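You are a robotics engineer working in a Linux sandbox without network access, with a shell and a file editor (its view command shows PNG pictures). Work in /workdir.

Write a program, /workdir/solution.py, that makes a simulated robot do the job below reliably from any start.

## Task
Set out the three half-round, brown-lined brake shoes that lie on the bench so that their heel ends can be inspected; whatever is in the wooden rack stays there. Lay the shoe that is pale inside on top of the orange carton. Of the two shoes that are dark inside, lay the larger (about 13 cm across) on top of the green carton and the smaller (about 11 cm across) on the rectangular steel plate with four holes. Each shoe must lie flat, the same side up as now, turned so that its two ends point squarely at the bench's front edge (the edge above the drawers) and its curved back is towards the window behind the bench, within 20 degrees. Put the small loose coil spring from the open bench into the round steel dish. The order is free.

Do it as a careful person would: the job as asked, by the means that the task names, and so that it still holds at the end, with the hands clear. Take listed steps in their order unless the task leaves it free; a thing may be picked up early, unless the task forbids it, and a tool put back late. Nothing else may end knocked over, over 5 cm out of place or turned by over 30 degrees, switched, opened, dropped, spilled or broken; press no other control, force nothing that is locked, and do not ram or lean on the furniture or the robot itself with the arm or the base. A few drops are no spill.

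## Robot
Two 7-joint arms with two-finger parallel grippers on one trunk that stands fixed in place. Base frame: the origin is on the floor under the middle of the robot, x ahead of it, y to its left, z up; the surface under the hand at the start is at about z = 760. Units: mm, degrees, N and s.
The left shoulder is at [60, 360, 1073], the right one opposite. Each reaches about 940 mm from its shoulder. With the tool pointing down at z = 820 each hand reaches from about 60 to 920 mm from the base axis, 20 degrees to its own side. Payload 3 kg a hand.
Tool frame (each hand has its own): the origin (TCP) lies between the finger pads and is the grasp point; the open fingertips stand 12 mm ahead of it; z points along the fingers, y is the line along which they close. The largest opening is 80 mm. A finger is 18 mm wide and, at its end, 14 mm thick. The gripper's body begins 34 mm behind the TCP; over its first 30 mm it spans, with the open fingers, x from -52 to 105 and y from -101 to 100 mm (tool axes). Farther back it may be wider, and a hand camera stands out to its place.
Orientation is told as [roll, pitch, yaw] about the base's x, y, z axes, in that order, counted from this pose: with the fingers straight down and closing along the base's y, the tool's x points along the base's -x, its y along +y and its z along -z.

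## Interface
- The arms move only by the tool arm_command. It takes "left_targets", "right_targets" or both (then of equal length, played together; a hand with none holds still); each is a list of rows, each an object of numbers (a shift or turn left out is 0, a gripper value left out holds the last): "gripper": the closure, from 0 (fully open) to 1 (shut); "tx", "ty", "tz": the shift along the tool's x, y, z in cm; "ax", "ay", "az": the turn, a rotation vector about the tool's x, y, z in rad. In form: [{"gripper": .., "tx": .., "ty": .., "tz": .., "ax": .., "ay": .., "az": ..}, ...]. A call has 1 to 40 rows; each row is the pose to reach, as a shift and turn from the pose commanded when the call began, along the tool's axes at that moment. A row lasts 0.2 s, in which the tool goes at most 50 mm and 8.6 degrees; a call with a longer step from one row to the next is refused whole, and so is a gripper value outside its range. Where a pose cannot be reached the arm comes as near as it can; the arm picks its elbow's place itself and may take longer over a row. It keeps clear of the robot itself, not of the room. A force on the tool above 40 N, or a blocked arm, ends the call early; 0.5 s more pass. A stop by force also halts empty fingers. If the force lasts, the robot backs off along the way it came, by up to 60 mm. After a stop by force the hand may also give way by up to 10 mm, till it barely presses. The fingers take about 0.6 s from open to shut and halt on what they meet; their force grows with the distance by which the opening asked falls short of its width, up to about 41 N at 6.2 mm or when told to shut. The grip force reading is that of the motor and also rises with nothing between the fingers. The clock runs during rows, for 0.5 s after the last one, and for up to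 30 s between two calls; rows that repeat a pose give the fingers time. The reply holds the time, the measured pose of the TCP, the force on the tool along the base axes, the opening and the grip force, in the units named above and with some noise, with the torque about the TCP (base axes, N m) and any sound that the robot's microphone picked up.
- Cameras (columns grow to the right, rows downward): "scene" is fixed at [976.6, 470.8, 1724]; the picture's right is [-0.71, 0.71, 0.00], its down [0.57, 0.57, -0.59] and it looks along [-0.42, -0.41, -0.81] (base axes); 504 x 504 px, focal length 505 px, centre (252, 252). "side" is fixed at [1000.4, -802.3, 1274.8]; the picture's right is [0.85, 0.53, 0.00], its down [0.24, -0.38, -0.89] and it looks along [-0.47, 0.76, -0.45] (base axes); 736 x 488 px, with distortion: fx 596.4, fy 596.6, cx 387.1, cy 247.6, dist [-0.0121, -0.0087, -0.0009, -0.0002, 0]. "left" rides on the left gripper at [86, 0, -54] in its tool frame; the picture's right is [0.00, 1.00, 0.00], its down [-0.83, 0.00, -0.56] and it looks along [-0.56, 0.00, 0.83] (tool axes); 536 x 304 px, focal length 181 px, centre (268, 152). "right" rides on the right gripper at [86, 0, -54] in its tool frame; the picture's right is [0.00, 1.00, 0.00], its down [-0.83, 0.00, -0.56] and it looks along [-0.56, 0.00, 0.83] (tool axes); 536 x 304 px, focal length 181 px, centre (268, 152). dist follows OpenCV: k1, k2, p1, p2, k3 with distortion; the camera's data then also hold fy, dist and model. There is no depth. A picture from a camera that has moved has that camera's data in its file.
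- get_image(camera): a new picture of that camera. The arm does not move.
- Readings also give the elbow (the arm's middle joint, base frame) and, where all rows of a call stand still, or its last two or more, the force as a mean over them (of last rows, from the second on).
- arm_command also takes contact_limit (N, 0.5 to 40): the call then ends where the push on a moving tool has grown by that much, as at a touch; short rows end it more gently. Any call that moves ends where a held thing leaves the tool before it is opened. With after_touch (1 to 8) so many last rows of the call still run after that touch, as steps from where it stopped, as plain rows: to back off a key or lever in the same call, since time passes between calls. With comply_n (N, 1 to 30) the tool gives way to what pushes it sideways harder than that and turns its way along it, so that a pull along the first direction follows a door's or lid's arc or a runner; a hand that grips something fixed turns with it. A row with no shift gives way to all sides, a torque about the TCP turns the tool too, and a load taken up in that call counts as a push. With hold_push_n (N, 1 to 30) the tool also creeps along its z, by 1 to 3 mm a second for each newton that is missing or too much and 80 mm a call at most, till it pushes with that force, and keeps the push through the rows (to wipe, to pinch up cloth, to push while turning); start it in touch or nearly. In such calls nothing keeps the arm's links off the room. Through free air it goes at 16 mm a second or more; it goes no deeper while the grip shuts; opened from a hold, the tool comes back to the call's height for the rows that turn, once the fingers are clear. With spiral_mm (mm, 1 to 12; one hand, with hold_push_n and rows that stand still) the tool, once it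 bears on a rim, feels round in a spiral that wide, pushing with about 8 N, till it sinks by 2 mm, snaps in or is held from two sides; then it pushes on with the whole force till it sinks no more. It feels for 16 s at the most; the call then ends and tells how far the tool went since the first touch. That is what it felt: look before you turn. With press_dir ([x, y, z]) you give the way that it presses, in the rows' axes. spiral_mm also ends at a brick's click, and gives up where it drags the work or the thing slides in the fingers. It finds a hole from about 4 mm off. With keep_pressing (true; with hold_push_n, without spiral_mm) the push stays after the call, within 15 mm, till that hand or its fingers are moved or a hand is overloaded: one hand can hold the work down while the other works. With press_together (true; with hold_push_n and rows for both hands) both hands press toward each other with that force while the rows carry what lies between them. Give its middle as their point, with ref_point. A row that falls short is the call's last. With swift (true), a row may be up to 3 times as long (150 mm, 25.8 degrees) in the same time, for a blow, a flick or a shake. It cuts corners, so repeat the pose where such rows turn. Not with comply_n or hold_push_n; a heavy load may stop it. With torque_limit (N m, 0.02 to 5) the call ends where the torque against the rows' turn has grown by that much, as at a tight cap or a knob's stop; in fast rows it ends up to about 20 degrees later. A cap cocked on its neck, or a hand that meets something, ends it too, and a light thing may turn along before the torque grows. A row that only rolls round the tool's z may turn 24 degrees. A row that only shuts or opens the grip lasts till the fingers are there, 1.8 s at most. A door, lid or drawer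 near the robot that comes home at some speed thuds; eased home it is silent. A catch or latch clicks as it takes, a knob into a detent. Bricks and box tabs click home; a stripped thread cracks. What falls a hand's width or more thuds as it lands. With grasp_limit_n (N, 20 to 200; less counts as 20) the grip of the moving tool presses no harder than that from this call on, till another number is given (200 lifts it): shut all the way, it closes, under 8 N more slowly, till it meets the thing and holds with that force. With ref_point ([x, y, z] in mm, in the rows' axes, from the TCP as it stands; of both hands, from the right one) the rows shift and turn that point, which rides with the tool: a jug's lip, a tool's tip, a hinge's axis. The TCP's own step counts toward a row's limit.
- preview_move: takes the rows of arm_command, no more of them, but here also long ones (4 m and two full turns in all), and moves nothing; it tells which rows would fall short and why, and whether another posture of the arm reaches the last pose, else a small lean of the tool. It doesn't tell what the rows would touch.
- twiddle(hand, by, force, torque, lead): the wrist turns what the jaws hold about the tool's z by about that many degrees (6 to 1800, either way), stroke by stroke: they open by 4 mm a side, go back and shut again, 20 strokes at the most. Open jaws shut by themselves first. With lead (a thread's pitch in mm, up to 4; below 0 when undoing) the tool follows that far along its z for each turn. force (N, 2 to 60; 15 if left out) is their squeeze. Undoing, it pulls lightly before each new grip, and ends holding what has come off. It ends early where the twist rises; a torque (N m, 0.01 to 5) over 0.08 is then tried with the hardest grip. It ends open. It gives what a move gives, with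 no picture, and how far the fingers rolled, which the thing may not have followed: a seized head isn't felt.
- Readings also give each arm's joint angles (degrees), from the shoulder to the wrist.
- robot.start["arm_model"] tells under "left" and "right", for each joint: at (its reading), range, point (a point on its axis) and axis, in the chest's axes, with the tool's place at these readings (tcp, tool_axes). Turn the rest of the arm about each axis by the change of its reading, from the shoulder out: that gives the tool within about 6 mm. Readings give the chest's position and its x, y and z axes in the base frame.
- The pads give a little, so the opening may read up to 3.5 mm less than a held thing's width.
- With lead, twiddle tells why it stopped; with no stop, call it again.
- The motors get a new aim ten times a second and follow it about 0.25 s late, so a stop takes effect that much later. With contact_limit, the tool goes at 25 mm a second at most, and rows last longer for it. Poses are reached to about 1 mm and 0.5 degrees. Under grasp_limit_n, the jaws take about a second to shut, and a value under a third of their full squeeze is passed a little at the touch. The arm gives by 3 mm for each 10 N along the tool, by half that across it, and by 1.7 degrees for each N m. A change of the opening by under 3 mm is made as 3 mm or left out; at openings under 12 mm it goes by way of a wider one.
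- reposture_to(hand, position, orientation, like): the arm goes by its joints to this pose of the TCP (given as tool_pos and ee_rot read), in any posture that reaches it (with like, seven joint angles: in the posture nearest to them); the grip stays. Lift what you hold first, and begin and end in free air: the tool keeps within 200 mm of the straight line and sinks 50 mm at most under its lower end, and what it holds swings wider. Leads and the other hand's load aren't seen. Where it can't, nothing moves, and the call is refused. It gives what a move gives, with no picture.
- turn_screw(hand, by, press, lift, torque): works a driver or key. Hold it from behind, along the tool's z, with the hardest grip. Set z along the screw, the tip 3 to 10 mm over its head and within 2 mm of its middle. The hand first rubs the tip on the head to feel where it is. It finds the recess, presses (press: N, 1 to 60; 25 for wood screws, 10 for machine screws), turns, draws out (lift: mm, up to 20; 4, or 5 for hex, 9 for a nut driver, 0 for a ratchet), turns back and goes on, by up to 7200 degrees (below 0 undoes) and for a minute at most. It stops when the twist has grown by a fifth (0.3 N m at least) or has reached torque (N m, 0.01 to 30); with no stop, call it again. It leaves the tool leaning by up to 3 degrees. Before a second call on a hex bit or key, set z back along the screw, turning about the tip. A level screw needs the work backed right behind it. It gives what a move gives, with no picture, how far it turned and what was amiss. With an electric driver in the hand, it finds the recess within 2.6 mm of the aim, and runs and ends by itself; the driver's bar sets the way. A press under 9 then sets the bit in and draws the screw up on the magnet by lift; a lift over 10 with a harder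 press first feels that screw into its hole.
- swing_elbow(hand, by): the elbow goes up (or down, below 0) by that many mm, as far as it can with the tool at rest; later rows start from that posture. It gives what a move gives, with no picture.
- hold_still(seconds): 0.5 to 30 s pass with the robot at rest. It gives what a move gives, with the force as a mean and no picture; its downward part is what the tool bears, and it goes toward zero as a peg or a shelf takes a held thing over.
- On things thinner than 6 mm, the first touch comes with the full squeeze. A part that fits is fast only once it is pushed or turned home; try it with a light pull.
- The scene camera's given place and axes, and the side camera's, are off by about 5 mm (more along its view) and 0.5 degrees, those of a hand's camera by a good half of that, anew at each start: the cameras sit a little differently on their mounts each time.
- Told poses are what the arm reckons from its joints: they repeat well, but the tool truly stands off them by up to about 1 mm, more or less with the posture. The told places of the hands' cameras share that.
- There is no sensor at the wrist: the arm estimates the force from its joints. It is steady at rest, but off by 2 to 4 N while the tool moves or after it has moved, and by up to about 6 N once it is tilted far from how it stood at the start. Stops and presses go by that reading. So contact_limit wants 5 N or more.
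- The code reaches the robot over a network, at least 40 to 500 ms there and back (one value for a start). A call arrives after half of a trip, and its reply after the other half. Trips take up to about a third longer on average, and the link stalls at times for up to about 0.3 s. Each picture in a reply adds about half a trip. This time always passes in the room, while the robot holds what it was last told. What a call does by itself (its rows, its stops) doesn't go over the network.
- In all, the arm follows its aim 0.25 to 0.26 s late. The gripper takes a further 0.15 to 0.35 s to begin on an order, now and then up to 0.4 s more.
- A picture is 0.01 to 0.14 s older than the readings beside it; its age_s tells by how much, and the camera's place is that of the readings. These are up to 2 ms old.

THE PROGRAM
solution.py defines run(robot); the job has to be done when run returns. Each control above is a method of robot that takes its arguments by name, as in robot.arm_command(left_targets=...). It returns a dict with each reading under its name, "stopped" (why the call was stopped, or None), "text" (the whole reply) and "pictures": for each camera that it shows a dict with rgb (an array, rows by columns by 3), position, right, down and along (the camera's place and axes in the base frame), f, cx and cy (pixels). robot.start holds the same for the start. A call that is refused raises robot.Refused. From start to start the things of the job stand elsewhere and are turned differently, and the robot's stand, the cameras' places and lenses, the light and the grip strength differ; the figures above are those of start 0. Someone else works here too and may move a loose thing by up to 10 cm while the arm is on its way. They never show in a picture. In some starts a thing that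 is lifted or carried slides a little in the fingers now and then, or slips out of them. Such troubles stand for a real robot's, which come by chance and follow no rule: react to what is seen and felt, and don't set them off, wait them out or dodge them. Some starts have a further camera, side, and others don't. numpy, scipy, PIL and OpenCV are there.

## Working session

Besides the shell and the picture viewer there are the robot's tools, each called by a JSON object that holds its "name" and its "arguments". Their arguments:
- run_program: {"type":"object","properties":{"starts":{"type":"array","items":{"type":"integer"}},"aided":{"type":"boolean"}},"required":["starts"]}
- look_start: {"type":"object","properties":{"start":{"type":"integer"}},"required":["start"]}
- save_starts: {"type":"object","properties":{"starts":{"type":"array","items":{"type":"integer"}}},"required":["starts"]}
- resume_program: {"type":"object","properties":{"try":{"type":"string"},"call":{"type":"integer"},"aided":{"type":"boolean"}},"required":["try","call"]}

Start 0 reads:
time_s: 0.0
left_tool_pos: [483.4, 283.2, 1080.8]
left_ee_rot: [0.0, 0.0, 0.0]
left_ft_force: [0.0, 0.0, 0.0]
left_wrist_torque: [0.0, 0.0, 0.0]
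left_finger_gap: 80.0
left_gripper_force: 0.0
left_joint angles: [4.0, -20.9, 5.9, 139.2, 2.4, 61.6, 8.3]
left_elbow: [24.0, 353.8, 1398.1]
right_tool_pos: [588.8, -162.7, 1019.8]
right_ee_rot: [0.0, -0.1, 0.0]
right_ft_force: [0.0, 0.0, 0.0]
right_wrist_torque: [0.0, 0.0, 0.0]
right_finger_gap: 80.0
right_gripper_force: 0.1
right_joint angles: [15.0, 5.8, 5.6, 119.1, -0.7, 55.0, 21.0]
right_elbow: [168.0, -323.2, 1379.1]
chest position: [0.0, -0.1, 1073.1]
chest axes: [[1.0, -0.0002, 0.0], [0.0002, 1.0, 0.0], [0.0, 0.0, 1.0]]
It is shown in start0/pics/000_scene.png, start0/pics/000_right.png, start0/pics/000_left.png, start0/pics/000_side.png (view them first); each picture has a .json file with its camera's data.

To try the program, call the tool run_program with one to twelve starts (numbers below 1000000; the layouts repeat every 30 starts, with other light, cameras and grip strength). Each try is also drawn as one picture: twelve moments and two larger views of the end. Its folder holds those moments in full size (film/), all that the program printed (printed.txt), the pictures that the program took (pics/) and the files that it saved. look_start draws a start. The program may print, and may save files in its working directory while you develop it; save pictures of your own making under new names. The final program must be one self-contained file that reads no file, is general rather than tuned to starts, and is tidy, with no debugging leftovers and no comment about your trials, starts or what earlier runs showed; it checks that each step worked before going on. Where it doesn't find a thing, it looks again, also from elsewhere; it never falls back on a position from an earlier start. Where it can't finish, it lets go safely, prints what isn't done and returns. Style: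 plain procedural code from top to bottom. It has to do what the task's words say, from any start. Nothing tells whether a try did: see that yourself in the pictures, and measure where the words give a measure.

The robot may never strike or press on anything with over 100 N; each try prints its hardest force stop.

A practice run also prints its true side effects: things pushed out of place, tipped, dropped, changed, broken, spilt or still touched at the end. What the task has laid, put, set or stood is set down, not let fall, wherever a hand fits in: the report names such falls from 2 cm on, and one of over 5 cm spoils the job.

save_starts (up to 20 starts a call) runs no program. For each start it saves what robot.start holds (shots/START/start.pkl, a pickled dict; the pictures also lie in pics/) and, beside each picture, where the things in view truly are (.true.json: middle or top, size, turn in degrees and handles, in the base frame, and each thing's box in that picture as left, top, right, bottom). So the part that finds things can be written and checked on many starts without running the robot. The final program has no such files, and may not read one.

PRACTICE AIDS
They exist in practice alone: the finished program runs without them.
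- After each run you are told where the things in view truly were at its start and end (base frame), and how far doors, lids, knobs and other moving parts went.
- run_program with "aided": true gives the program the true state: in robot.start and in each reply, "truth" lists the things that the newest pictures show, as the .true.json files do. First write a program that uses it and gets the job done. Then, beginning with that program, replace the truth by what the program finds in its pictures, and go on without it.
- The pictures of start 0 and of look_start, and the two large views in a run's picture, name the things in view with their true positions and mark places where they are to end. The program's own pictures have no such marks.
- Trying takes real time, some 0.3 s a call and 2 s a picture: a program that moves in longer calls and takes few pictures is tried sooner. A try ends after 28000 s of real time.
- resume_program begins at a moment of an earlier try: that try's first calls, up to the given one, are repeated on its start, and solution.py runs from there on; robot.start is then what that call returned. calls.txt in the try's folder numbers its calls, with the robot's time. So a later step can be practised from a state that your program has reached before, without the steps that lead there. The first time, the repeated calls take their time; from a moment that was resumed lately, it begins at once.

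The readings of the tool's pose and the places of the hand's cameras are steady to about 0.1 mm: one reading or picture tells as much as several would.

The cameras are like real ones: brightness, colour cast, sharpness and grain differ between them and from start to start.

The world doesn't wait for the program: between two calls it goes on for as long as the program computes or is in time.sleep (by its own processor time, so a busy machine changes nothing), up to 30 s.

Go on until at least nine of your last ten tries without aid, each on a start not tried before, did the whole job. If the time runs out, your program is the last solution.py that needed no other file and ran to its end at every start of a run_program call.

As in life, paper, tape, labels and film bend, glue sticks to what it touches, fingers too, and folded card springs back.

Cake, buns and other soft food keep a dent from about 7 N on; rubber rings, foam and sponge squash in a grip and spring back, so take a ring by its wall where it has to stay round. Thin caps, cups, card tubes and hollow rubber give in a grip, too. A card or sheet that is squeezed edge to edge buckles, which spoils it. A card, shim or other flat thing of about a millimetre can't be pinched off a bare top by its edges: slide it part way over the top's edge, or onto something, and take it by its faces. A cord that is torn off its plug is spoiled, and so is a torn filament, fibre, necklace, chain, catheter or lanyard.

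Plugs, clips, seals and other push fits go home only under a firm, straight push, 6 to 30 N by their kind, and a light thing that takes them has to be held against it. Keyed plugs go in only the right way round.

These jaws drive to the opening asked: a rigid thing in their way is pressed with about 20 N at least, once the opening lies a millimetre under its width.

```bash
cd /workdir; ls -laR . | head -50; cat start0/pics/*.json; nproc; free -g; python3 -V; pip list 2>/dev/null
```

```text
.:
total 16
drwxr-xr-x  4 agent agent 4096 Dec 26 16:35 .
drwxr-xr-x 22 root  root  4096 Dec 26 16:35 ..
drwxr-xr-x  2 agent agent 4096 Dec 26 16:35 pics
drwxr-xr-x  3 agent agent 4096 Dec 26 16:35 start0

./pics:
total 8
drwxr-xr-x 2 agent agent 4096 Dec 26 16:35 .
drwxr-xr-x 4 agent agent 4096 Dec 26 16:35 ..

./start0:
total 12
drwxr-xr-x 3 agent agent 4096 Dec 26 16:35 .
drwxr-xr-x 4 agent agent 4096 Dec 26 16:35 ..
drwxr-xr-x 2 agent agent 4096 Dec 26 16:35 pics

./start0/pics:
total 1456
drwxr-xr-x 2 agent agent   4096 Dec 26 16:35 .
drwxr-xr-x 3 agent agent   4096 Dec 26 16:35 ..
-rw-r--r-- 1 agent agent    194 Jan  1  1970 000_left.json
-rw-r--r-- 1 agent agent 272284 Jan  1  1970 000_left.png
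-rw-r--r-- 1 agent agent    196 Jan  1  1970 000_right.json
-rw-r--r-- 1 agent agent 252504 Jan  1  1970 000_right.png
-rw-r--r-- 1 agent agent    196 Jan  1  1970 000_scene.json
-rw-r--r-- 1 agent agent 400650 Jan  1  1970 000_scene.png
-rw-r--r-- 1 agent agent    278 Jan  1  1970 000_side.json
-rw-r--r-- 1 agent agent 533359 Jan  1  1970 000_side.png
{"position": [396.9, 283.1, 1133.9], "right": [0.001, 1.0, -0.0009], "down": [0.8259, -0.0003, 0.5638], "along": [0.5638, -0.0014, -0.8259], "f": 181.4, "cx": 268.0, "cy": 152.0, "age_s": 0.045}{"position": [502.2, -161.8, 1074.7], "right": [0.0007, 1.0, -0.0003], "down": [0.8254, -0.0004, 0.5645], "along": [0.5645, -0.0006, -0.8254], "f": 181.4, "cx": 268.0, "cy": 152.0, "age_s": 0.043}{"position": [976.6, 470.8, 1724.0], "right": [-0.7053, 0.7089, 0.0], "down": [0.5746, 0.5717, -0.5856], "along": [-0.4151, -0.4131, -0.8106], "f": 504.7, "cx": 252.0, "cy": 252.0, "age_s": 0.104}{"position": [1000.4, -802.3, 1274.8], "right": [0.8498, 0.5271, 0.0], "down": [0.2352, -0.3792, -0.8949], "along": [-0.4717, 0.7605, -0.4462], "f": 596.4, "cx": 387.1, "cy": 247.6, "fy": 596.6, "dist": [-0.0121, -0.0087, -0.0009, -0.0002, 0], "model": "radial", "age_s": 0.089}2
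               total        used        free      shared  buff/cache   available
Mem:               3           0           3           0           0           3
Swap:              0           0           0
Python 3.13.15
```

View /workdir/start0/pics/000_scene.png

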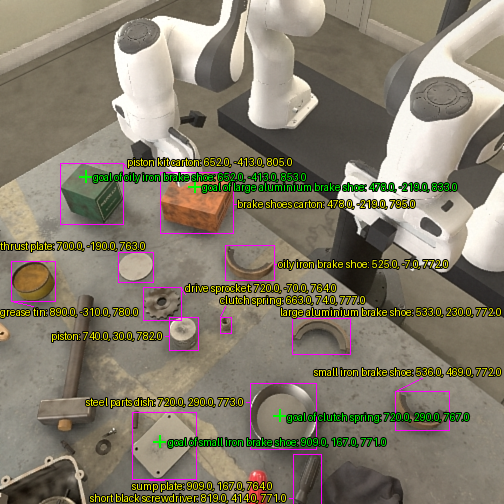

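View /workdir/start0/pics/000_right.png

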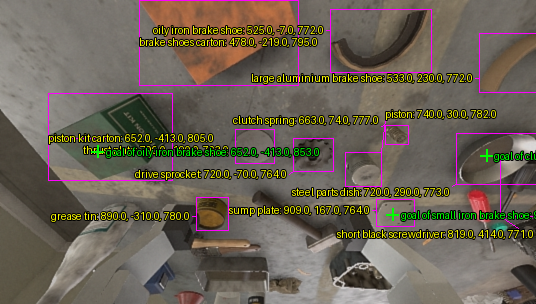

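View /workdir/start0/pics/000_left.png

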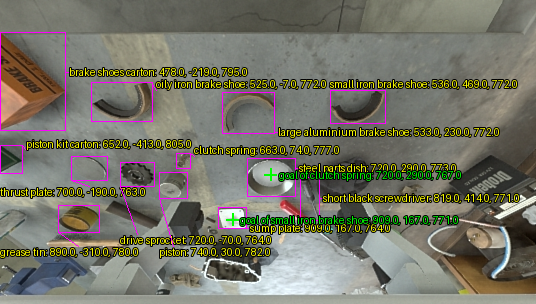

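View /workdir/start0/pics/000_side.png

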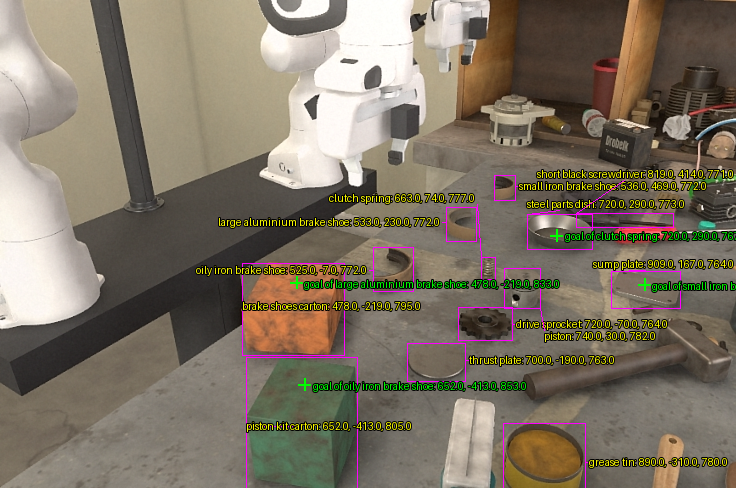

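{"name": "save_starts", "arguments": {"starts": [0,1,2,3,4,5,6,7,8,9,10,11,12,13,14,15,16,17,18,19]}}

```text
shots/0: start.pkl, pics/000_scene.true.json, pics/000_right.true.json, pics/000_left.true.json, pics/000_side.true.json
shots/1: start.pkl, pics/000_scene.true.json, pics/000_right.true.json, pics/000_left.true.json, pics/000_side.true.json
shots/2: start.pkl, pics/000_scene.true.json, pics/000_right.true.json, pics/000_left.true.json, pics/000_side.true.json
shots/3: start.pkl, pics/000_scene.true.json, pics/000_right.true.json, pics/000_left.true.json, pics/000_side.true.json
shots/4: start.pkl, pics/000_scene.true.json, pics/000_right.true.json, pics/000_left.true.json, pics/000_side.true.json
shots/5: start.pkl, pics/000_scene.true.json, pics/000_right.true.json, pics/000_left.true.json, pics/000_side.true.json
shots/6: start.pkl, pics/000_scene.true.json, pics/000_right.true.json, pics/000_left.true.json, pics/000_side.true.json
shots/7: start.pkl, pics/000_scene.true.json, pics/000_right.true.json, pics/000_left.true.json, pics/000_side.true.json
shots/8: start.pkl, pics/000_scene.true.json, pics/000_right.true.json, pics/000_left.true.json, pics/000_side.true.json
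shots/9: start.pkl, pics/000_scene.true.json, pics/000_right.true.json, pics/000_left.true.json, pics/000_side.true.json
shots/10: start.pkl, pics/000_scene.true.json, pics/000_right.true.json, pics/000_left.true.json, pics/000_side.true.json
shots/11: start.pkl, pics/000_scene.true.json, pics/000_right.true.json, pics/000_left.true.json, pics/000_side.true.json
shots/12: start.pkl, pics/000_scene.true.json, pics/000_right.true.json, pics/000_left.true.json, pics/000_side.true.json
shots/13: start.pkl, pics/000_scene.true.json, pics/000_right.true.json, pics/000_left.true.json, pics/000_side.true.json
shots/14: start.pkl, pics/000_scene.true.json, pics/000_right.true.json, pics/000_left.true.json, pics/000_side.true.json
shots/15: start.pkl, pics/000_scene.true.json, pics/000_right.true.json, pics/000_left.true.json, pics/000_side.true.json
shots/16: start.pkl, pics/000_scene.true.json, pics/000_right.true.json, pics/000_left.true.json, pics/000_side.true.json
shots/17: start.pkl, pics/000_scene.true.json, pics/000_right.true.json, pics/000_left.true.json, pics/000_side.true.json
shots/18: start.pkl, pics/000_scene.true.json, pics/000_right.true.json, pics/000_left.true.json, pics/000_side.true.json
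shots/19: start.pkl, pics/000_scene.true.json, pics/000_right.true.json, pics/000_left.true.json, pics/000_side.true.json
```

```bash
cd /workdir; ls -R shots/0 shots/1; cat shots/0/pics/000_scene.true.json; echo; python3 -c "
import pickle
s=pickle.load(open('shots/0/start.pkl','rb'))
for k,v in s.items():
    if k=='pictures':
        for c,p in v.items(): print(c,{a:(b.shape if hasattr(b,'shape') else b) for a,b in p.items()})
    else: print(k,repr(v))
"; python3 -c "import cv2,scipy,numpy,PIL;print(cv2.__version__,scipy.__version__,numpy.__version__,PIL.__version__)"; python3 -c "import torch"; python3 -c "import sklearn"; python3 -c "import matplotlib"; which gcc g++
```

```text
shots/0:
pics
start.pkl

shots/0/pics:
000_left.json
000_left.png
000_left.true.json
000_right.json
000_right.png
000_right.true.json
000_scene.json
000_scene.png
000_scene.true.json
000_side.json
000_side.png
000_side.true.json

shots/1:
pics
start.pkl

shots/1/pics:
000_left.json
000_left.png
000_left.true.json
000_right.json
000_right.png
000_right.true.json
000_scene.json
000_scene.png
000_scene.true.json
000_side.json
000_side.png
000_side.true.json
{"time_s": 0.0, "things": [{"name": "large aluminium brake shoe", "centre": [533.0, 230.0, 772.0], "size": [119.0, 55.0, 25.0], "yaw": 119.0, "tilt": 0, "foot_top_z": [760.0, 785.0], "box": [292, 318, 350, 354]}, {"name": "brake shoes carton", "centre": [478.0, -219.0, 795.0], "size": [140.0, 120.0, 70.0], "yaw": 117.0, "tilt": 0, "foot_top_z": [760.0, 830.0], "box": [160, 172, 233, 233]}, {"name": "oily iron brake shoe", "centre": [525.0, -7.0, 772.0], "size": [119.0, 55.0, 25.0], "yaw": -71.0, "tilt": 0, "foot_top_z": [760.0, 785.0], "box": [225, 245, 274, 280]}, {"name": "piston kit carton", "centre": [652.0, -413.0, 805.0], "size": [100.0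, 90.0, 90.0], "yaw": 110.0, "tilt": 0, "foot_top_z": [760.0, 850.0], "box": [60, 163, 123, 224]}, {"name": "small iron brake shoe", "centre": [536.0, 469.0, 772.0], "size": [100.0, 46.0, 25.0], "yaw": -69.0, "tilt": 0, "foot_top_z": [760.0, 785.0], "box": [395, 391, 449, 430]}, {"name": "sump plate", "centre": [909.0, 167.0, 764.0], "size": [100.0, 80.0, 8.0], "yaw": -178.0, "tilt": 0, "foot_top_z": [760.0, 768.0], "box": [132, 412, 196, 479]}, {"name": "clutch spring", "centre": [663.0, 74.0, 777.0], "size": [21.0, 21.0, 34.0], "yaw": 171.0, "tilt": 0, "foot_top_z": [760.0, 794.0], "box": [220, 317, 231, 333]}, {"name": "steel parts dish", "centre": [720.0, 290.0, 773.0], "size": [124.0, 121.0, 26.0], "yaw": -90.0, "tilt": 0, "foot_top_z": [760.0, 786.0], "box": [250, 383, 316, 449]}, {"name": "thrust plate", "centre": [700.0, -190.0, 763.0], "size": [80.0, 78.0, 6.0], "yaw": -90.0, "tilt": 0, "foot_top_z": [760.0, 766.0], "box": [118, 252, 153, 282]}, {"name": "drive sprocket", "centre": [720.0, -70.0, 764.0], "size": [78.0, 78.0, 8.0], "yaw": -90.0, "tilt": 0, "foot_top_z": [760.0, 768.0], "box": [143, 287, 181, 320]}, {"name": "piston", "centre": [740.0, 30.0, 782.0], "size": [53.0, 53.0, 45.0], "yaw": -90.0, "tilt": 0, "foot_top_z": [760.0, 805.0], "box": [169, 317, 198, 350]}, {"name": "grease tin", "centre": [890.0, -310.0, 780.0], "size": [80.0, 80.0, 40.0], "yaw": -90.0, "tilt": 0, "foot_top_z": [760.0, 800.0], "box": [11, 261, 55, 301]}, {"name": "short black screwdriver", "centre": [819.0, 414.0, 771.0], "size": [190.0, 24.0, 24.0], "yaw": 21.0, "tilt": 23, "foot_top_z": [755.0, 787.0], "box": [293, 454, 321, 504]}]}
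stopped None
text 'time_s: 0.0\nleft_tool_pos: [483.4, 283.2, 1080.8]\nleft_ee_rot: [0.0, 0.0, 0.0]\nleft_ft_force: [0.0, 0.0, 0.0]\nleft_wrist_torque: [0.0, 0.0, 0.0]\nleft_finger_gap: 80.0\nleft_gripper_force: 0.0\nleft_joint angles: [4.0, -20.9, 5.9, 139.2, 2.4, 61.6, 8.3]\nleft_elbow: [24.0, 353.8, 1398.1]\nright_tool_pos: [588.8, -162.7, 1019.8]\nright_ee_rot: [0.0, -0.1, 0.0]\nright_ft_force: [0.0, 0.0, 0.0]\nright_wrist_torque: [0.0, 0.0, 0.0]\nright_finger_gap: 80.0\nright_gripper_force: 0.1\nright_joint angles: [15.0, 5.8, 5.6, 119.1, -0.7, 55.0, 21.0]\nright_elbow: [168.0, -323.2, 1379.1]\nchest position: [0.0, -0.1, 1073.1]\nchest axes: [[1.0, -0.0002, 0.0], [0.0002, 1.0, 0.0], [0.0, 0.0, 1.0]]'
time_s 0.0
left_tool_pos [483.4, 283.2, 1080.8]
left_ee_rot [0.0, 0.0, 0.0]
left_ft_force [0.0, 0.0, 0.0]
left_wrist_torque [0.0, 0.0, 0.0]
left_finger_gap 80.0
left_gripper_force 0.0
left_joint angles [4.0, -20.9, 5.9, 139.2, 2.4, 61.6, 8.3]
left_elbow [24.0, 353.8, 1398.1]
right_tool_pos [588.8, -162.7, 1019.8]
right_ee_rot [0.0, -0.1, 0.0]
right_ft_force [0.0, 0.0, 0.0]
right_wrist_torque [0.0, 0.0, 0.0]
right_finger_gap 80.0
right_gripper_force 0.1
right_joint angles [15.0, 5.8, 5.6, 119.1, -0.7, 55.0, 21.0]
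right_elbow [168.0, -323.2, 1379.1]
chest position [0.0, -0.1, 1073.1]
chest axes [[1.0, -0.0002, 0.0], [0.0002, 1.0, 0.0], [0.0, 0.0, 1.0]]
scene {'position': (3,), 'right': (3,), 'down': (3,), 'along': (3,), 'f': 504.7, 'cx': 252.0, 'cy': 252.0, 'age_s': 0.104, 'rgb': (504, 504, 3)}
right {'position': (3,), 'right': (3,), 'down': (3,), 'along': (3,), 'f': 181.4, 'cx': 268.0, 'cy': 152.0, 'age_s': 0.043, 'rgb': (304, 536, 3)}
left {'position': (3,), 'right': (3,), 'down': (3,), 'along': (3,), 'f': 181.4, 'cx': 268.0, 'cy': 152.0, 'age_s': 0.045, 'rgb': (304, 536, 3)}
side {'position': (3,), 'right': (3,), 'down': (3,), 'along': (3,), 'f': 596.4, 'cx': 387.1, 'cy': 247.6, 'fy': 596.6, 'dist': (5,), 'model': 'radial', 'age_s': 0.089, 'rgb': (488, 736, 3)}
arm_model {'left': {'at': [3.95, -20.85, 5.89, 139.16, 2.37, 61.58, 8.3], 'range': [[-164.0, 164.0], [-99.0, 99.0], [-164.0, 164.0], [6.0, 174.0], [-164.0, 164.0], [-33.0, 179.0], [-209.0, 119.0]], 'point': [[60.0, 360.0, 0.0], [60.0, 360.0, 0.0], [-52.2, 367.7, 295.3], [23.7, 354.0, 324.5], [396.3, 296.0, 214.5], [396.3, 296.0, 214.5], [483.4, 283.3, 107.5]], 'axis': [[0.0, 0.0, -1.0], [0.0689, 0.9976, 0.0], [0.3551, -0.0245, -0.9345], [0.1642, 0.9857, 0.0365], [-0.8705, 0.1274, 0.4754], [0.1449, 0.9894, 0.0002], [-0.0006, -0.0001, 1.0]], 'slides': [False, False, False, False, False, False, False], 'tcp': [483.5, 283.3, 7.5], 'tool_axes': [[-1.0, 0.0006, -0.0006], [0.0006, 1.0, 0.0001], [0.0006, 0.0001, -1.0]]}, 'right': {'at': [14.98, 5.81, 5.61, 119.13, -0.68, 55.0, 20.97], 'range': [[-164.0, 164.0], [-99.0, 99.0], [-164.0, 164.0], [6.0, 174.0], [-164.0, 164.0], [-33.0, 179.0], [-209.0, 119.0]], 'point': [[60.0, -360.0, 0.0], [60.0, -360.0, 0.0], [90.9, -351.7, 314.4], [167.7, -322.8, 306.1], [506.2, -194.2, 153.9], [506.2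, -194.2, 153.9], [588.6, -162.7, 47.0]], 'axis': [[0.0, 0.0, 1.0], [-0.2585, 0.966, 0.0], [0.0979, 0.0262, 0.9949], [-0.3512, 0.9363, 0.0099], [0.7657, 0.2933, -0.5724], [-0.3575, 0.9339, 0.0002], [0.0013, 0.0007, -1.0]], 'slides': [False, False, False, False, False, False, False], 'tcp': [588.7, -162.6, -53.0], 'tool_axes': [[-1.0, 0.0004, -0.0013], [0.0004, 1.0, 0.0007], [0.0013, 0.0007, -1.0]]}}
4.12.0 1.16.1 2.3.5 12.3.0Traceback (most recent call last):
  File "<string>", line 1, in <module>
    import torch
ModuleNotFoundError: No module named 'torch'
Traceback (most recent call last):
  File "<string>", line 1, in <module>
    import sklearn
ModuleNotFoundError: No module named 'sklearn'
Traceback (most recent call last):
  File "<string>", line 1, in <module>
    import matplotlib
ModuleNotFoundError: No module named 'matplotlib'
which: no gcc in (/usr/local/sbin:/usr/local/bin:/usr/sbin:/usr/bin:/sbin:/bin)
which: no g++ in (/usr/local/sbin:/usr/local/bin:/usr/sbin:/usr/bin:/sbin:/bin)
```

```bash
cd /workdir; mkdir -p dev; cat > dev/common.py <<'E'
import pickle, json, glob, os, numpy as np, cv2
def load(s):
    return pickle.load(open(f'/workdir/shots/{s}/start.pkl','rb'))
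def truth(s):
    T={}
    for f in sorted(glob.glob(f'/workdir/shots/{s}/pics/*.true.json')):
        for t in json.load(open(f))['things']:
            T[t['name']]=t
    return T
def tile(ims,cols):
    h=max(i.shape[0] for i in ims); w=max(i.shape[1] for i in ims)
    rows=(len(ims)+cols-1)//cols
    out=np.zeros((rows*h,cols*w,3),np.uint8)
    for k,i in enumerate(ims):
        if i.ndim==2: i=np.dstack([i]*3)
        out[k//cols*h:k//cols*h+i.shape[0],k%cols*w:k%cols*w+i.shape[1]]=i
    return out
def save(p,rgb): cv2.imwrite(p,np.ascontiguousarray(rgb[...,::-1]) if rgb.ndim==3 else rgb)
def label(im,t):
    im=np.ascontiguousarray(im).copy(); cv2.putText(im,str(t),(4,16),0,0.55,(0,0,0),3); cv2.putText(im,str(t),(4,16),0,0.55,(255,255,0),1); return im
E
cd dev; python3 -c "
from common import *
from collections import defaultdict
D=defaultdict(list)
for s in range(20):
    for n,t in truth(s).items(): D[n].append((s,t['centre'],t['size'],t['yaw'],t['tilt']))
for n,l in D.items():
    print(n,len(l))
    if any(k in n for k in ('shoe','carton','sump','spring','dish')):
        for e in l: print('   ',e)
    else:
        c=np.array([e[1] for e in l]); print('   ',c.min(0),c.max(0),l[0][2])
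for s in range(20):
    S=load(s); p=S['pictures']; print(s,list(p),S['left_tool_pos'],S['left_ee_rot'],S['right_tool_pos'],S['right_ee_rot'],S['chest position'],p['scene']['position'],p['scene']['f'],p['scene']['rgb'].shape,p['left']['f'],p['left']['rgb'].shape)
for k in range(0,20,6):
    save(f'/workdir/dev/sc{k}.png',tile([label(load(s)['pictures']['scene']['rgb'],s) for s in range(k,min(k+6,20))],3))
"
```

```text
Traceback (most recent call last):
  File "<string>", line 6, in <module>
    for n,t in truth(s).items(): D[n].append((s,t['centre'],t['size'],t['yaw'],t['tilt']))
                                                            ~^^^^^^^^
KeyError: 'size'
```

```bash
cd /workdir/dev; python3 -c "
from common import *
from collections import defaultdict
D=defaultdict(list)
for s in range(20):
    for n,t in truth(s).items():
        if 'size' not in t: print(s,t); continue
        D[n].append((s,t['centre'],t['size'],t['yaw'],t['tilt']))
for n,l in D.items():
    print(n,len(l))
    if any(k in n for k in ('shoe','carton','sump','spring','dish')):
        for e in l: print('   ',e)
    else:
        c=np.array([e[1] for e in l]); print('   ',c.min(0),c.max(0),l[0][2])
for s in range(20):
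    S=load(s); p=S['pictures']; print(s,list(p),S['left_tool_pos'],S['left_ee_rot'],S['right_tool_pos'],S['right_ee_rot'],S['chest position'],p['scene']['position'],p['scene']['f'],p['scene']['rgb'].shape,p['left']['f'],p['left']['rgb'].shape)
for k in range(0,20,6):
    save(f'/workdir/dev/sc{k}.png',tile([label(load(s)['pictures']['scene']['rgb'],s) for s in range(k,min(k+6,20))],3))
"
```

```text
1 {'name': 'dark oily rag', 'centre': [636.0, 447.0, 770.0], 'corners': [[721.0, 394.0, 760.0], [664.0, 514.0, 764.0], [558.0, 460.0, 771.0], [598.0, 376.0, 769.0]], 'top_z': 790.0, 'own_corners': [[599.0, 493.0, 769.0], [611.0, 404.0, 760.0], [721.0, 394.0, 760.0], [701.0, 488.0, 760.0]], 'lies_open': 0.56, 'box': [582, 256, 656, 299]}
1 {'name': 'carton flap', 'centre': [778.0, 512.0, 784.0], 'handles': [[756.0, 512.0, 784.0]], 'moves': 'turns', 'axis': [0.0, 1.0, 0.0], 'pivot': [801.0, 512.0, 784.0], 'now': -0.0, 'shut_open': [0.0, 150.0], 'box': [675, 279, 715, 295]}
2 {'name': 'dark oily rag', 'centre': [636.0, 447.0, 770.0], 'corners': [[721.0, 395.0, 760.0], [664.0, 515.0, 764.0], [558.0, 460.0, 771.0], [598.0, 376.0, 769.0]], 'top_z': 790.0, 'own_corners': [[599.0, 493.0, 769.0], [611.0, 404.0, 760.0], [721.0, 395.0, 760.0], [701.0, 488.0, 760.0]], 'lies_open': 0.56, 'box': [396, 194, 459, 218]}
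3 {'name': 'dark oily rag', 'centre': [836.0, 497.0, 770.0], 'corners': [[921.0, 444.0, 760.0], [864.0, 564.0, 764.0], [758.0, 510.0, 771.0], [798.0, 426.0, 769.0]], 'top_z': 790.0, 'own_corners': [[799.0, 543.0, 769.0], [812.0, 454.0, 760.0], [921.0, 444.0, 760.0], [901.0, 538.0, 760.0]], 'lies_open': 0.56, 'box': [-2, 365, 22, 394]}
4 {'name': 'dark oily rag', 'centre': [786.0, 497.0, 770.0], 'corners': [[871.0, 445.0, 760.0], [814.0, 565.0, 764.0], [708.0, 510.0, 771.0], [748.0, 426.0, 769.0]], 'top_z': 790.0, 'own_corners': [[749.0, 543.0, 769.0], [761.0, 454.0, 760.0], [871.0, 445.0, 760.0], [851.0, 538.0, 760.0]], 'lies_open': 0.56, 'box': [695, 272, 775, 329]}
6 {'name': 'dark oily rag', 'centre': [686.0, 497.0, 770.0], 'corners': [[771.0, 444.0, 760.0], [714.0, 564.0, 764.0], [608.0, 510.0, 771.0], [648.0, 426.0, 769.0]], 'top_z': 790.0, 'own_corners': [[649.0, 543.0, 769.0], [662.0, 454.0, 760.0], [771.0, 444.0, 760.0], [751.0, 538.0, 760.0]], 'lies_open': 0.56, 'box': [299, 434, 423, 493]}
8 {'name': 'dark oily rag', 'centre': [786.0, 497.0, 770.0], 'corners': [[871.0, 444.0, 760.0], [814.0, 564.0, 764.0], [708.0, 510.0, 771.0], [748.0, 426.0, 769.0]], 'top_z': 790.0, 'own_corners': [[749.0, 543.0, 769.0], [762.0, 454.0, 760.0], [871.0, 444.0, 760.0], [851.0, 538.0, 760.0]], 'lies_open': 0.56, 'box': [709, 301, 776, 347]}
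9 {'name': 'dark oily rag', 'centre': [786.0, 447.0, 770.0], 'corners': [[871.0, 394.0, 760.0], [814.0, 514.0, 764.0], [708.0, 460.0, 771.0], [748.0, 376.0, 769.0]], 'top_z': 790.0, 'own_corners': [[749.0, 493.0, 769.0], [761.0, 404.0, 760.0], [871.0, 394.0, 760.0], [851.0, 488.0, 760.0]], 'lies_open': 0.56, 'box': [353, 185, 427, 212]}
10 {'name': 'dark oily rag', 'centre': [836.0, 497.0, 770.0], 'corners': [[921.0, 444.0, 760.0], [864.0, 564.0, 764.0], [758.0, 510.0, 771.0], [798.0, 426.0, 769.0]], 'top_z': 790.0, 'own_corners': [[799.0, 543.0, 769.0], [812.0, 454.0, 760.0], [921.0, 444.0, 760.0], [901.0, 538.0, 760.0]], 'lies_open': 0.56, 'box': [116, 482, 251, 505]}
12 {'name': 'dark oily rag', 'centre': [786.0, 547.0, 770.0], 'corners': [[871.0, 494.0, 760.0], [814.0, 614.0, 764.0], [708.0, 560.0, 771.0], [748.0, 476.0, 769.0]], 'top_z': 790.0, 'own_corners': [[749.0, 593.0, 769.0], [762.0, 504.0, 760.0], [871.0, 494.0, 760.0], [851.0, 588.0, 760.0]], 'lies_open': 0.56, 'box': [322, 208, 396, 231]}
14 {'name': 'dark oily rag', 'centre': [736.0, 447.0, 770.0], 'corners': [[821.0, 394.0, 760.0], [764.0, 514.0, 764.0], [658.0, 460.0, 771.0], [698.0, 376.0, 769.0]], 'top_z': 790.0, 'own_corners': [[699.0, 493.0, 769.0], [711.0, 404.0, 760.0], [821.0, 394.0, 760.0], [801.0, 488.0, 760.0]], 'lies_open': 0.56, 'box': [155, 249, 226, 270]}
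14 {'name': 'carton flap', 'centre': [878.0, 512.0, 784.0], 'handles': [[856.0, 512.0, 784.0]], 'moves': 'turns', 'axis': [0.0, 1.0, 0.0], 'pivot': [901.0, 512.0, 784.0], 'now': -0.0, 'shut_open': [0.0, 150.0], 'box': [208, 240, 238, 246]}
17 {'name': 'dark oily rag', 'centre': [686.0, 497.0, 770.0], 'corners': [[771.0, 445.0, 760.0], [714.0, 565.0, 764.0], [608.0, 510.0, 771.0], [648.0, 426.0, 769.0]], 'top_z': 790.0, 'own_corners': [[649.0, 543.0, 769.0], [661.0, 454.0, 760.0], [771.0, 445.0, 760.0], [751.0, 538.0, 760.0]], 'lies_open': 0.56, 'box': [31, 394, 192, 499]}
large aluminium brake shoe 20
    (0, [533.0, 230.0, 772.0], [119.0, 55.0, 25.0], 119.0, 0)
    (1, [459.0, 61.0, 772.0], [119.0, 55.0, 25.0], 4.0, 0)
    (2, [404.0, 97.0, 772.0], [119.0, 55.0, 25.0], 151.0, 0)
    (3, [612.0, 131.0, 772.0], [119.0, 55.0, 25.0], 27.0, 0)
    (4, [589.0, 234.0, 772.0], [119.0, 55.0, 25.0], -25.0, 0)
    (5, [570.0, 250.0, 772.0], [119.0, 55.0, 25.0], 1.0, 0)
    (6, [458.0, 177.0, 772.0], [119.0, 55.0, 25.0], 103.0, 0)
    (7, [626.0, 209.0, 772.0], [119.0, 55.0, 25.0], -141.0, 0)
    (8, [611.0, 215.0, 772.0], [119.0, 55.0, 25.0], 17.0, 0)
    (9, [609.0, 182.0, 772.0], [119.0, 55.0, 25.0], -11.0, 0)
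    (10, [637.0, 231.0, 772.0], [119.0, 55.0, 25.0], 89.0, 0)
    (11, [553.0, 146.0, 772.0], [119.0, 55.0, 25.0], 60.0, 0)
    (12, [540.0, 209.0, 772.0], [119.0, 55.0, 25.0], 81.0, 0)
    (13, [595.0, 218.0, 772.0], [119.0, 55.0, 25.0], -180.0, 0)
    (14, [518.0, 60.0, 772.0], [119.0, 55.0, 25.0], -86.0, 0)
    (15, [520.0, 24.0, 772.0], [119.0, 55.0, 25.0], -67.0, 0)
    (16, [517.0, 236.0, 772.0], [119.0, 55.0, 25.0], 73.0, 0)
    (17, [467.0, 147.0, 772.0], [119.0, 55.0, 25.0], -113.0, 0)
    (18, [545.0, 292.0, 772.0], [119.0, 55.0, 25.0], 33.0, 0)
    (19, [688.0, 127.0, 772.0], [119.0, 55.0, 25.0], -41.0, 0)
brake shoes carton 20
    (0, [478.0, -219.0, 795.0], [140.0, 120.0, 70.0], 117.0, 0)
    (1, [440.0, -382.0, 795.0], [140.0, 120.0, 70.0], -12.0, 0)
    (2, [385.0, -322.0, 795.0], [140.0, 120.0, 70.0], -75.0, 0)
    (3, [577.0, -432.0, 795.0], [140.0, 120.0, 70.0], 96.0, 0)
    (4, [563.0, -442.0, 795.0], [140.0, 120.0, 70.0], -55.0, 0)
    (5, [513.0, -485.0, 795.0], [140.0, 120.0, 70.0], 166.0, 0)
    (6, [634.0, -334.0, 795.0], [140.0, 120.0, 70.0], 95.0, 0)
    (7, [533.0, -376.0, 795.0], [140.0, 120.0, 70.0], 148.0, 0)
    (8, [640.0, -217.0, 795.0], [140.0, 120.0, 70.0], 84.0, 0)
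    (9, [589.0, -368.0, 795.0], [140.0, 120.0, 70.0], -70.0, 0)
    (10, [605.0, -429.0, 795.0], [140.0, 120.0, 70.0], 93.0, 0)
    (11, [550.0, -212.0, 795.0], [140.0, 120.0, 70.0], 171.0, 0)
    (12, [586.0, -178.0, 795.0], [140.0, 120.0, 70.0], 38.0, 0)
    (13, [525.0, -275.0, 795.0], [140.0, 120.0, 70.0], -112.0, 0)
    (14, [479.0, -504.0, 795.0], [140.0, 120.0, 70.0], 17.0, 0)
    (15, [524.0, -447.0, 795.0], [140.0, 120.0, 70.0], -168.0, 0)
    (16, [501.0, -360.0, 795.0], [140.0, 120.0, 70.0], -64.0, 0)
    (17, [516.0, -353.0, 795.0], [140.0, 120.0, 70.0], 150.0, 0)
    (18, [645.0, -272.0, 795.0], [140.0, 120.0, 70.0], 1.0, 0)
    (19, [596.0, -413.0, 795.0], [140.0, 120.0, 70.0], 146.0, 0)
oily iron brake shoe 20
    (0, [525.0, -7.0, 772.0], [119.0, 55.0, 25.0], -71.0, 0)
    (1, [448.0, -138.0, 772.0], [119.0, 55.0, 25.0], -154.0, 0)
    (2, [456.0, -125.0, 772.0], [119.0, 55.0, 25.0], -103.0, 0)
    (3, [640.0, -18.0, 772.0], [119.0, 55.0, 25.0], 83.0, 0)
    (4, [585.0, -53.0, 772.0], [119.0, 55.0, 25.0], 86.0, 0)
    (5, [574.0, -73.0, 772.0], [119.0, 55.0, 25.0], 69.0, 0)
    (6, [475.0, 31.0, 772.0], [119.0, 55.0, 25.0], -1.0, 0)
    (7, [608.0, 66.0, 772.0], [119.0, 55.0, 25.0], -50.0, 0)
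    (8, [598.0, -40.0, 772.0], [119.0, 55.0, 25.0], 173.0, 0)
    (9, [607.0, -96.0, 772.0], [119.0, 55.0, 25.0], 59.0, 0)
    (10, [657.0, -19.0, 772.0], [119.0, 55.0, 25.0], 172.0, 0)
    (11, [581.0, -63.0, 772.0], [119.0, 55.0, 25.0], -35.0, 0)
    (12, [584.0, 8.0, 772.0], [119.0, 55.0, 25.0], -8.0, 0)
    (13, [607.0, -85.0, 772.0], [119.0, 55.0, 25.0], -178.0, 0)
    (14, [557.0, -118.0, 772.0], [119.0, 55.0, 25.0], -24.0, 0)
    (15, [558.0, -214.0, 772.0], [119.0, 55.0, 25.0], -5.0, 0)
    (16, [547.0, 17.0, 772.0], [119.0, 55.0, 25.0], 129.0, 0)
    (17, [472.0, 3.0, 772.0], [119.0, 55.0, 25.0], -6.0, 0)
    (18, [573.0, -23.0, 772.0], [119.0, 55.0, 25.0], -100.0, 0)
    (19, [638.0, -64.0, 772.0], [119.0, 55.0, 25.0], -148.0, 0)
piston kit carton 20
    (0, [652.0, -413.0, 805.0], [100.0, 90.0, 90.0], 110.0, 0)
    (1, [609.0, -365.0, 805.0], [100.0, 90.0, 90.0], -175.0, 0)
    (2, [601.0, -384.0, 805.0], [100.0, 90.0, 90.0], 46.0, 0)
    (3, [682.0, -239.0, 805.0], [100.0, 90.0, 90.0], 1.0, 0)
    (4, [769.0, -469.0, 805.0], [100.0, 90.0, 90.0], 99.0, 0)
    (5, [775.0, -531.0, 805.0], [100.0, 90.0, 90.0], 177.0, 0)
    (6, [572.0, -529.0, 805.0], [100.0, 90.0, 90.0], -56.0, 0)
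    (7, [818.0, -320.0, 805.0], [100.0, 90.0, 90.0], 95.0, 0)
    (8, [780.0, -522.0, 805.0], [100.0, 90.0, 90.0], -138.0, 0)
    (9, [819.0, -402.0, 805.0], [100.0, 90.0, 90.0], 61.0, 0)
    (10, [816.0, -543.0, 805.0], [100.0, 90.0, 90.0], 112.0, 0)
    (11, [600.0, -438.0, 805.0], [100.0, 90.0, 90.0], 79.0, 0)
    (12, [622.0, -382.0, 805.0], [100.0, 90.0, 90.0], 10.0, 0)
    (13, [745.0, -353.0, 805.0], [100.0, 90.0, 90.0], 150.0, 0)
    (14, [737.0, -587.0, 805.0], [100.0, 90.0, 90.0], 75.0, 0)
    (15, [730.0, -452.0, 805.0], [100.0, 90.0, 90.0], 122.0, 0)
    (16, [696.0, -338.0, 805.0], [100.0, 90.0, 90.0], 129.0, 0)
    (17, [663.0, -556.0, 805.0], [100.0, 90.0, 90.0], -105.0, 0)
    (18, [782.0, -414.0, 805.0], [100.0, 90.0, 90.0], -81.0, 0)
    (19, [867.0, -348.0, 805.0], [100.0, 90.0, 90.0], -47.0, 0)
small iron brake shoe 20
    (0, [536.0, 469.0, 772.0], [100.0, 46.0, 25.0], -69.0, 0)
    (1, [465.0, 280.0, 772.0], [100.0, 46.0, 25.0], 50.0, 0)
    (2, [434.0, 257.0, 772.0], [100.0, 46.0, 25.0], 50.0, 0)
    (3, [644.0, 396.0, 772.0], [100.0, 46.0, 25.0], 35.0, 0)
    (4, [572.0, 383.0, 772.0], [100.0, 46.0, 25.0], -68.0, 0)
    (5, [604.0, 374.0, 772.0], [100.0, 46.0, 25.0], 151.0, 0)
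    (6, [490.0, 343.0, 772.0], [100.0, 46.0, 25.0], 85.0, 0)
    (7, [591.0, 434.0, 772.0], [100.0, 46.0, 25.0], 110.0, 0)
    (8, [559.0, 328.0, 772.0], [100.0, 46.0, 25.0], -43.0, 0)
    (9, [580.0, 416.0, 772.0], [100.0, 46.0, 25.0], 98.0, 0)
    (10, [623.0, 364.0, 772.0], [100.0, 46.0, 25.0], 118.0, 0)
    (11, [600.0, 454.0, 772.0], [100.0, 46.0, 25.0], -35.0, 0)
    (12, [580.0, 374.0, 772.0], [100.0, 46.0, 25.0], 40.0, 0)
    (13, [615.0, 337.0, 772.0], [100.0, 46.0, 25.0], -180.0, 0)
    (14, [510.0, 211.0, 772.0], [100.0, 46.0, 25.0], -5.0, 0)
    (15, [541.0, 255.0, 772.0], [100.0, 46.0, 25.0], -65.0, 0)
    (16, [532.0, 388.0, 772.0], [100.0, 46.0, 25.0], 121.0, 0)
    (17, [481.0, 416.0, 772.0], [100.0, 46.0, 25.0], 126.0, 0)
    (18, [565.0, 445.0, 772.0], [100.0, 46.0, 25.0], -167.0, 0)
    (19, [653.0, 280.0, 772.0], [100.0, 46.0, 25.0], 14.0, 0)
sump plate 20
    (0, [909.0, 167.0, 764.0], [100.0, 80.0, 8.0], -178.0, 0)
    (1, [804.0, 171.0, 764.0], [100.0, 80.0, 8.0], 69.0, 0)
    (2, [791.0, 148.0, 764.0], [100.0, 80.0, 8.0], -10.0, 0)
    (3, [773.0, 125.0, 764.0], [100.0, 80.0, 8.0], -16.0, 0)
    (4, [754.0, 158.0, 764.0], [100.0, 80.0, 8.0], -23.0, 0)
    (5, [924.0, 257.0, 764.0], [100.0, 80.0, 8.0], 176.0, 0)
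    (6, [705.0, 134.0, 764.0], [100.0, 80.0, 8.0], -173.0, 0)
    (7, [814.0, 184.0, 764.0], [100.0, 80.0, 8.0], 31.0, 0)
    (8, [862.0, 170.0, 764.0], [100.0, 80.0, 8.0], 1.0, 0)
    (9, [568.0, 78.0, 764.0], [100.0, 80.0, 8.0], -176.0, 0)
    (10, [809.0, 147.0, 764.0], [100.0, 80.0, 8.0], 2.0, 0)
    (11, [671.0, 138.0, 764.0], [100.0, 80.0, 8.0], 85.0, 0)
    (12, [698.0, 227.0, 764.0], [100.0, 80.0, 8.0], -138.0, 0)
    (13, [625.0, 125.0, 764.0], [100.0, 80.0, 8.0], -95.0, 0)
    (14, [630.0, 15.0, 764.0], [100.0, 80.0, 8.0], 111.0, 0)
    (15, [686.0, 95.0, 764.0], [100.0, 80.0, 8.0], 170.0, 0)
    (16, [864.0, 282.0, 764.0], [100.0, 80.0, 8.0], -96.0, 0)
    (17, [782.0, 145.0, 764.0], [100.0, 80.0, 8.0], 92.0, 0)
    (18, [757.0, 188.0, 764.0], [100.0, 80.0, 8.0], 176.0, 0)
    (19, [889.0, 158.0, 764.0], [100.0, 80.0, 8.0], 102.0, 0)
clutch spring 20
    (0, [663.0, 74.0, 777.0], [21.0, 21.0, 34.0], 171.0, 0)
    (1, [345.0, 115.0, 777.0], [21.0, 21.0, 34.0], -5.0, 0)
    (2, [397.0, 3.0, 777.0], [21.0, 21.0, 34.0], -76.0, 0)
    (3, [644.0, 319.0, 777.0], [21.0, 21.0, 34.0], -73.0, 0)
    (4, [473.0, 262.0, 777.0], [21.0, 21.0, 34.0], 165.0, 0)
    (5, [697.0, 17.0, 777.0], [21.0, 21.0, 34.0], -16.0, 0)
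    (6, [504.0, 443.0, 777.0], [21.0, 21.0, 34.0], 124.0, 0)
    (7, [471.0, 375.0, 777.0], [21.0, 21.0, 34.0], -9.0, 0)
    (8, [704.0, -3.0, 777.0], [21.0, 21.0, 34.0], 10.0, 0)
    (9, [857.0, 198.0, 777.0], [21.0, 21.0, 34.0], -95.0, 0)
    (10, [787.0, 46.0, 777.0], [21.0, 21.0, 34.0], 94.0, 0)
    (11, [565.0, 266.0, 777.0], [21.0, 21.0, 34.0], -22.0, 0)
    (12, [664.0, 104.0, 777.0], [21.0, 21.0, 34.0], -34.0, 0)
    (13, [885.0, 328.0, 777.0], [21.0, 21.0, 34.0], -76.0, 0)
    (14, [429.0, 206.0, 777.0], [21.0, 21.0, 34.0], 115.0, 0)
    (15, [444.0, 74.0, 777.0], [21.0, 21.0, 34.0], -27.0, 0)
    (16, [806.0, 181.0, 777.0], [21.0, 21.0, 34.0], 52.0, 0)
    (17, [565.0, 441.0, 777.0], [21.0, 21.0, 34.0], -92.0, 0)
    (18, [639.0, 174.0, 777.0], [21.0, 21.0, 34.0], 71.0, 0)
    (19, [546.0, 266.0, 777.0], [21.0, 21.0, 34.0], -38.0, 0)
steel parts dish 20
    (0, [720.0, 290.0, 773.0], [124.0, 121.0, 26.0], -90.0, 0)
    (1, [629.0, 162.0, 773.0], [124.0, 121.0, 26.0], -100.0, 0)
    (2, [601.0, 170.0, 773.0], [124.0, 121.0, 26.0], 7.0, 0)
    (3, [820.0, 290.0, 773.0], [124.0, 121.0, 26.0], -90.0, 0)
    (4, [770.0, 290.0, 773.0], [124.0, 121.0, 26.0], -90.0, 0)
    (5, [731.0, 163.0, 773.0], [124.0, 121.0, 26.0], 51.0, 0)
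    (6, [889.0, 216.0, 773.0], [124.0, 121.0, 26.0], -3.0, 0)
    (7, [779.0, 335.0, 773.0], [124.0, 121.0, 26.0], 85.0, 0)
    (8, [770.0, 290.0, 773.0], [124.0, 121.0, 26.0], -90.0, 0)
    (9, [764.0, 96.0, 773.0], [124.0, 121.0, 26.0], -10.0, 0)
    (10, [820.0, 290.0, 773.0], [124.0, 121.0, 26.0], -90.0, 0)
    (11, [770.0, 290.0, 773.0], [124.0, 121.0, 26.0], -90.0, 0)
    (12, [913.0, 261.0, 773.0], [124.0, 121.0, 26.0], 22.0, 0)
    (13, [625.0, 446.0, 773.0], [124.0, 121.0, 26.0], -173.0, 0)
    (14, [720.0, 240.0, 773.0], [124.0, 121.0, 26.0], -90.0, 0)
    (15, [720.0, 240.0, 773.0], [124.0, 121.0, 26.0], -90.0, 0)
    (16, [677.0, 276.0, 773.0], [124.0, 121.0, 26.0], 144.0, 0)
    (17, [656.0, 264.0, 773.0], [124.0, 121.0, 26.0], 81.0, 0)
    (18, [770.0, 340.0, 773.0], [124.0, 121.0, 26.0], -90.0, 0)
    (19, [820.0, 290.0, 773.0], [124.0, 121.0, 26.0], -90.0, 0)
thrust plate 20
    [ 600. -240.  763.] [ 800. -140.  763.] [80.0, 78.0, 6.0]
drive sprocket 20
    [ 620. -120.  764.] [820. -20. 764.] [78.0, 78.0, 8.0]
piston 18
    [640. -20. 782.] [840.  80. 782.] [53.0, 53.0, 45.0]
grease tin 7
    [ 790. -360.  780.] [ 940. -310.  780.] [80.0, 80.0, 40.0]
short black screwdriver 15
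    [719. 364. 771.] [919. 464. 771.] [190.0, 24.0, 24.0]
long red screwdriver 6
    [865. 402. 770.] [1015.  452.  770.] [380.0, 28.0, 28.0]
gasket crumb 3
    [745. 398. 760.] [795. 448. 760.] [14.0, 15.0, 1.0]
small screw carton 1
    (14, [878.0, 512.0, 772.0], [72.0, 46.0, 24.0], -90.0, 0)
club hammer 1
    [877. -86. 778.] [877. -86. 778.] [283.0, 100.0, 40.0]
0 ['scene', 'right', 'left', 'side'] [483.4, 283.2, 1080.8] [0.0, 0.0, 0.0] [588.8, -162.7, 1019.8] [0.0, -0.1, 0.0] [0.0, -0.1, 1073.1] [ 976.6  470.8 1724. ] 504.7 (504, 504, 3) 181.4 (304, 536, 3)
1 ['scene', 'right', 'left', 'side'] [589.4, 284.0, 1052.2] [0.0, -0.1, 0.0] [487.5, -223.8, 1025.8] [0.1, 0.0, -0.2] [0.1, 0.0, 1072.8] [1067.9  -10.8 1678.6] 471.0 (504, 504, 3) 181.4 (304, 536, 3)
2 ['scene', 'right', 'left', 'side'] [583.7, 234.2, 1007.5] [0.0, 0.0, 0.0] [620.6, -291.5, 998.4] [0.0, 0.0, -0.1] [-0.1, 0.0, 1073.0] [1088.8  129.5 1567.3] 463.3 (504, 504, 3) 181.4 (304, 536, 3)
3 ['scene', 'right', 'left', 'side'] [555.0, 357.5, 1018.1] [-0.1, 0.0, 0.1] [547.1, -201.3, 1076.7] [0.0, 0.0, 0.0] [-0.1, 0.2, 1073.0] [1255.  -247.7 1619.8] 409.5 (504, 504, 3) 181.4 (304, 536, 3)
4 ['scene', 'right', 'left', 'side'] [524.4, 301.4, 1051.1] [0.0, 0.0, 0.0] [611.0, -235.7, 1055.3] [0.0, 0.0, 0.0] [0.1, 0.1, 1073.0] [1356.8 -844.8 1684. ] 582.4 (504, 504, 3) 181.4 (304, 536, 3)
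5 ['scene', 'right', 'left', 'side'] [493.4, 167.3, 1010.9] [0.0, -0.1, 0.2] [517.3, -227.7, 1049.2] [0.0, 0.0, 0.0] [0.1, -0.0, 1072.9] [1411.7   31.1 1532.7] 392.7 (504, 504, 3) 181.4 (304, 536, 3)
6 ['scene', 'right', 'left', 'side'] [567.0, 333.8, 1087.8] [0.0, 0.0, 0.0] [533.5, -185.8, 1024.9] [0.0, 0.0, 0.0] [0.1, -0.0, 1073.1] [ 965.9 -514.7 1760.5] 349.6 (504, 504, 3) 181.4 (304, 536, 3)
7 ['scene', 'right', 'left', 'side'] [503.6, 257.3, 1030.9] [0.0, 0.0, 0.0] [537.6, -129.0, 1039.1] [0.0, 0.0, 0.0] [0.1, 0.0, 1073.1] [ 638.3  724.4 1610.3] 453.0 (504, 504, 3) 181.4 (304, 536, 3)
8 ['scene', 'right', 'left', 'side'] [548.9, 254.9, 1049.6] [0.0, 0.0, 0.0] [513.9, -181.5, 1042.6] [0.0, 0.0, 0.0] [-0.2, 0.2, 1073.1] [ 872.   675.6 1488. ] 494.4 (504, 504, 3) 181.4 (304, 536, 3)
9 ['scene', 'right', 'left', 'side'] [617.1, 280.3, 1058.1] [0.0, 0.0, 0.0] [575.1, -291.5, 1079.2] [0.0, -0.1, 0.0] [0.1, -0.1, 1073.1] [ 996.3 -467.8 1731. ] 468.0 (504, 504, 3) 181.4 (304, 536, 3)
10 ['scene', 'right', 'left', 'side'] [627.5, 239.4, 1053.3] [0.0, 0.0, 0.0] [601.0, -266.8, 1092.2] [0.0, 0.1, -0.1] [-0.0, -0.2, 1072.9] [ 196.6 -853.4 1489.8] 436.5 (504, 504, 3) 181.4 (304, 536, 3)
11 ['scene', 'right', 'left', 'side'] [445.2, 283.0, 1033.2] [0.0, -0.1, 0.0] [629.6, -178.0, 1015.9] [0.0, 0.0, 0.0] [-0.1, -0.3, 1072.9] [1257.9  173.8 1610.6] 419.9 (504, 504, 3) 181.4 (304, 536, 3)
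12 ['scene', 'right', 'left', 'side'] [587.8, 329.6, 1038.6] [0.0, 0.0, 0.0] [602.9, -154.9, 1099.9] [0.0, 0.0, 0.0] [0.1, 0.1, 1073.1] [ 814.8 -786.7 1449.6] 434.4 (504, 504, 3) 181.4 (304, 536, 3)
13 ['scene', 'right', 'left', 'side'] [455.8, 282.2, 1099.1] [0.0, -0.2, -0.1] [560.9, -176.3, 1100.2] [0.0, 0.0, 0.0] [-0.1, 0.0, 1072.9] [1431.8 -509.3 1789.1] 602.8 (504, 504, 3) 181.4 (304, 536, 3)
14 ['scene', 'right', 'left', 'side'] [619.1, 258.8, 1028.1] [0.0, 0.0, 0.0] [576.5, -323.3, 1092.0] [0.0, 0.0, -0.1] [0.0, -0.1, 1072.9] [1103.5  430.4 1486.4] 494.4 (504, 504, 3) 181.4 (304, 536, 3)
15 ['scene', 'right', 'left', 'side'] [554.3, 146.7, 1085.4] [0.0, 0.0, 0.0] [611.8, -310.7, 1092.9] [0.0, 0.0, 0.0] [0.1, 0.1, 1073.0] [1171.7 -709.1 1889.7] 610.5 (504, 504, 3) 181.4 (304, 536, 3)
16 ['scene', 'right', 'left', 'side'] [431.3, 278.9, 999.8] [0.0, 0.0, 0.0] [499.6, -183.8, 1024.8] [0.0, 0.0, 0.0] [-0.1, -0.0, 1073.0] [1135.2 -511.  1547.8] 384.7 (504, 504, 3) 181.4 (304, 536, 3)
17 ['scene', 'right', 'left', 'side'] [609.0, 279.2, 1073.2] [0.0, 0.0, 0.0] [672.0, -139.5, 1057.1] [0.0, 0.0, 0.0] [-0.1, -0.0, 1073.2] [1112.3  591.6 1463.6] 441.8 (504, 504, 3) 181.4 (304, 536, 3)
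18 ['scene', 'right', 'left', 'side'] [466.6, 220.6, 1081.0] [0.0, 0.0, 0.0] [548.7, -176.0, 1007.0] [0.0, 0.0, 0.0] [0.2, 0.2, 1073.1] [1385.9 -276.9 1437.4] 405.0 (504, 504, 3) 181.4 (304, 536, 3)
19 ['scene', 'right', 'left', 'side'] [566.2, 247.8, 1044.8] [0.0, 0.0, 0.0] [540.9, -221.7, 1073.1] [0.0, 0.0, 0.0] [0.1, 0.1, 1072.8] [ 977.2 -862.4 1875.5] 615.6 (504, 504, 3) 181.4 (304, 536, 3)
```

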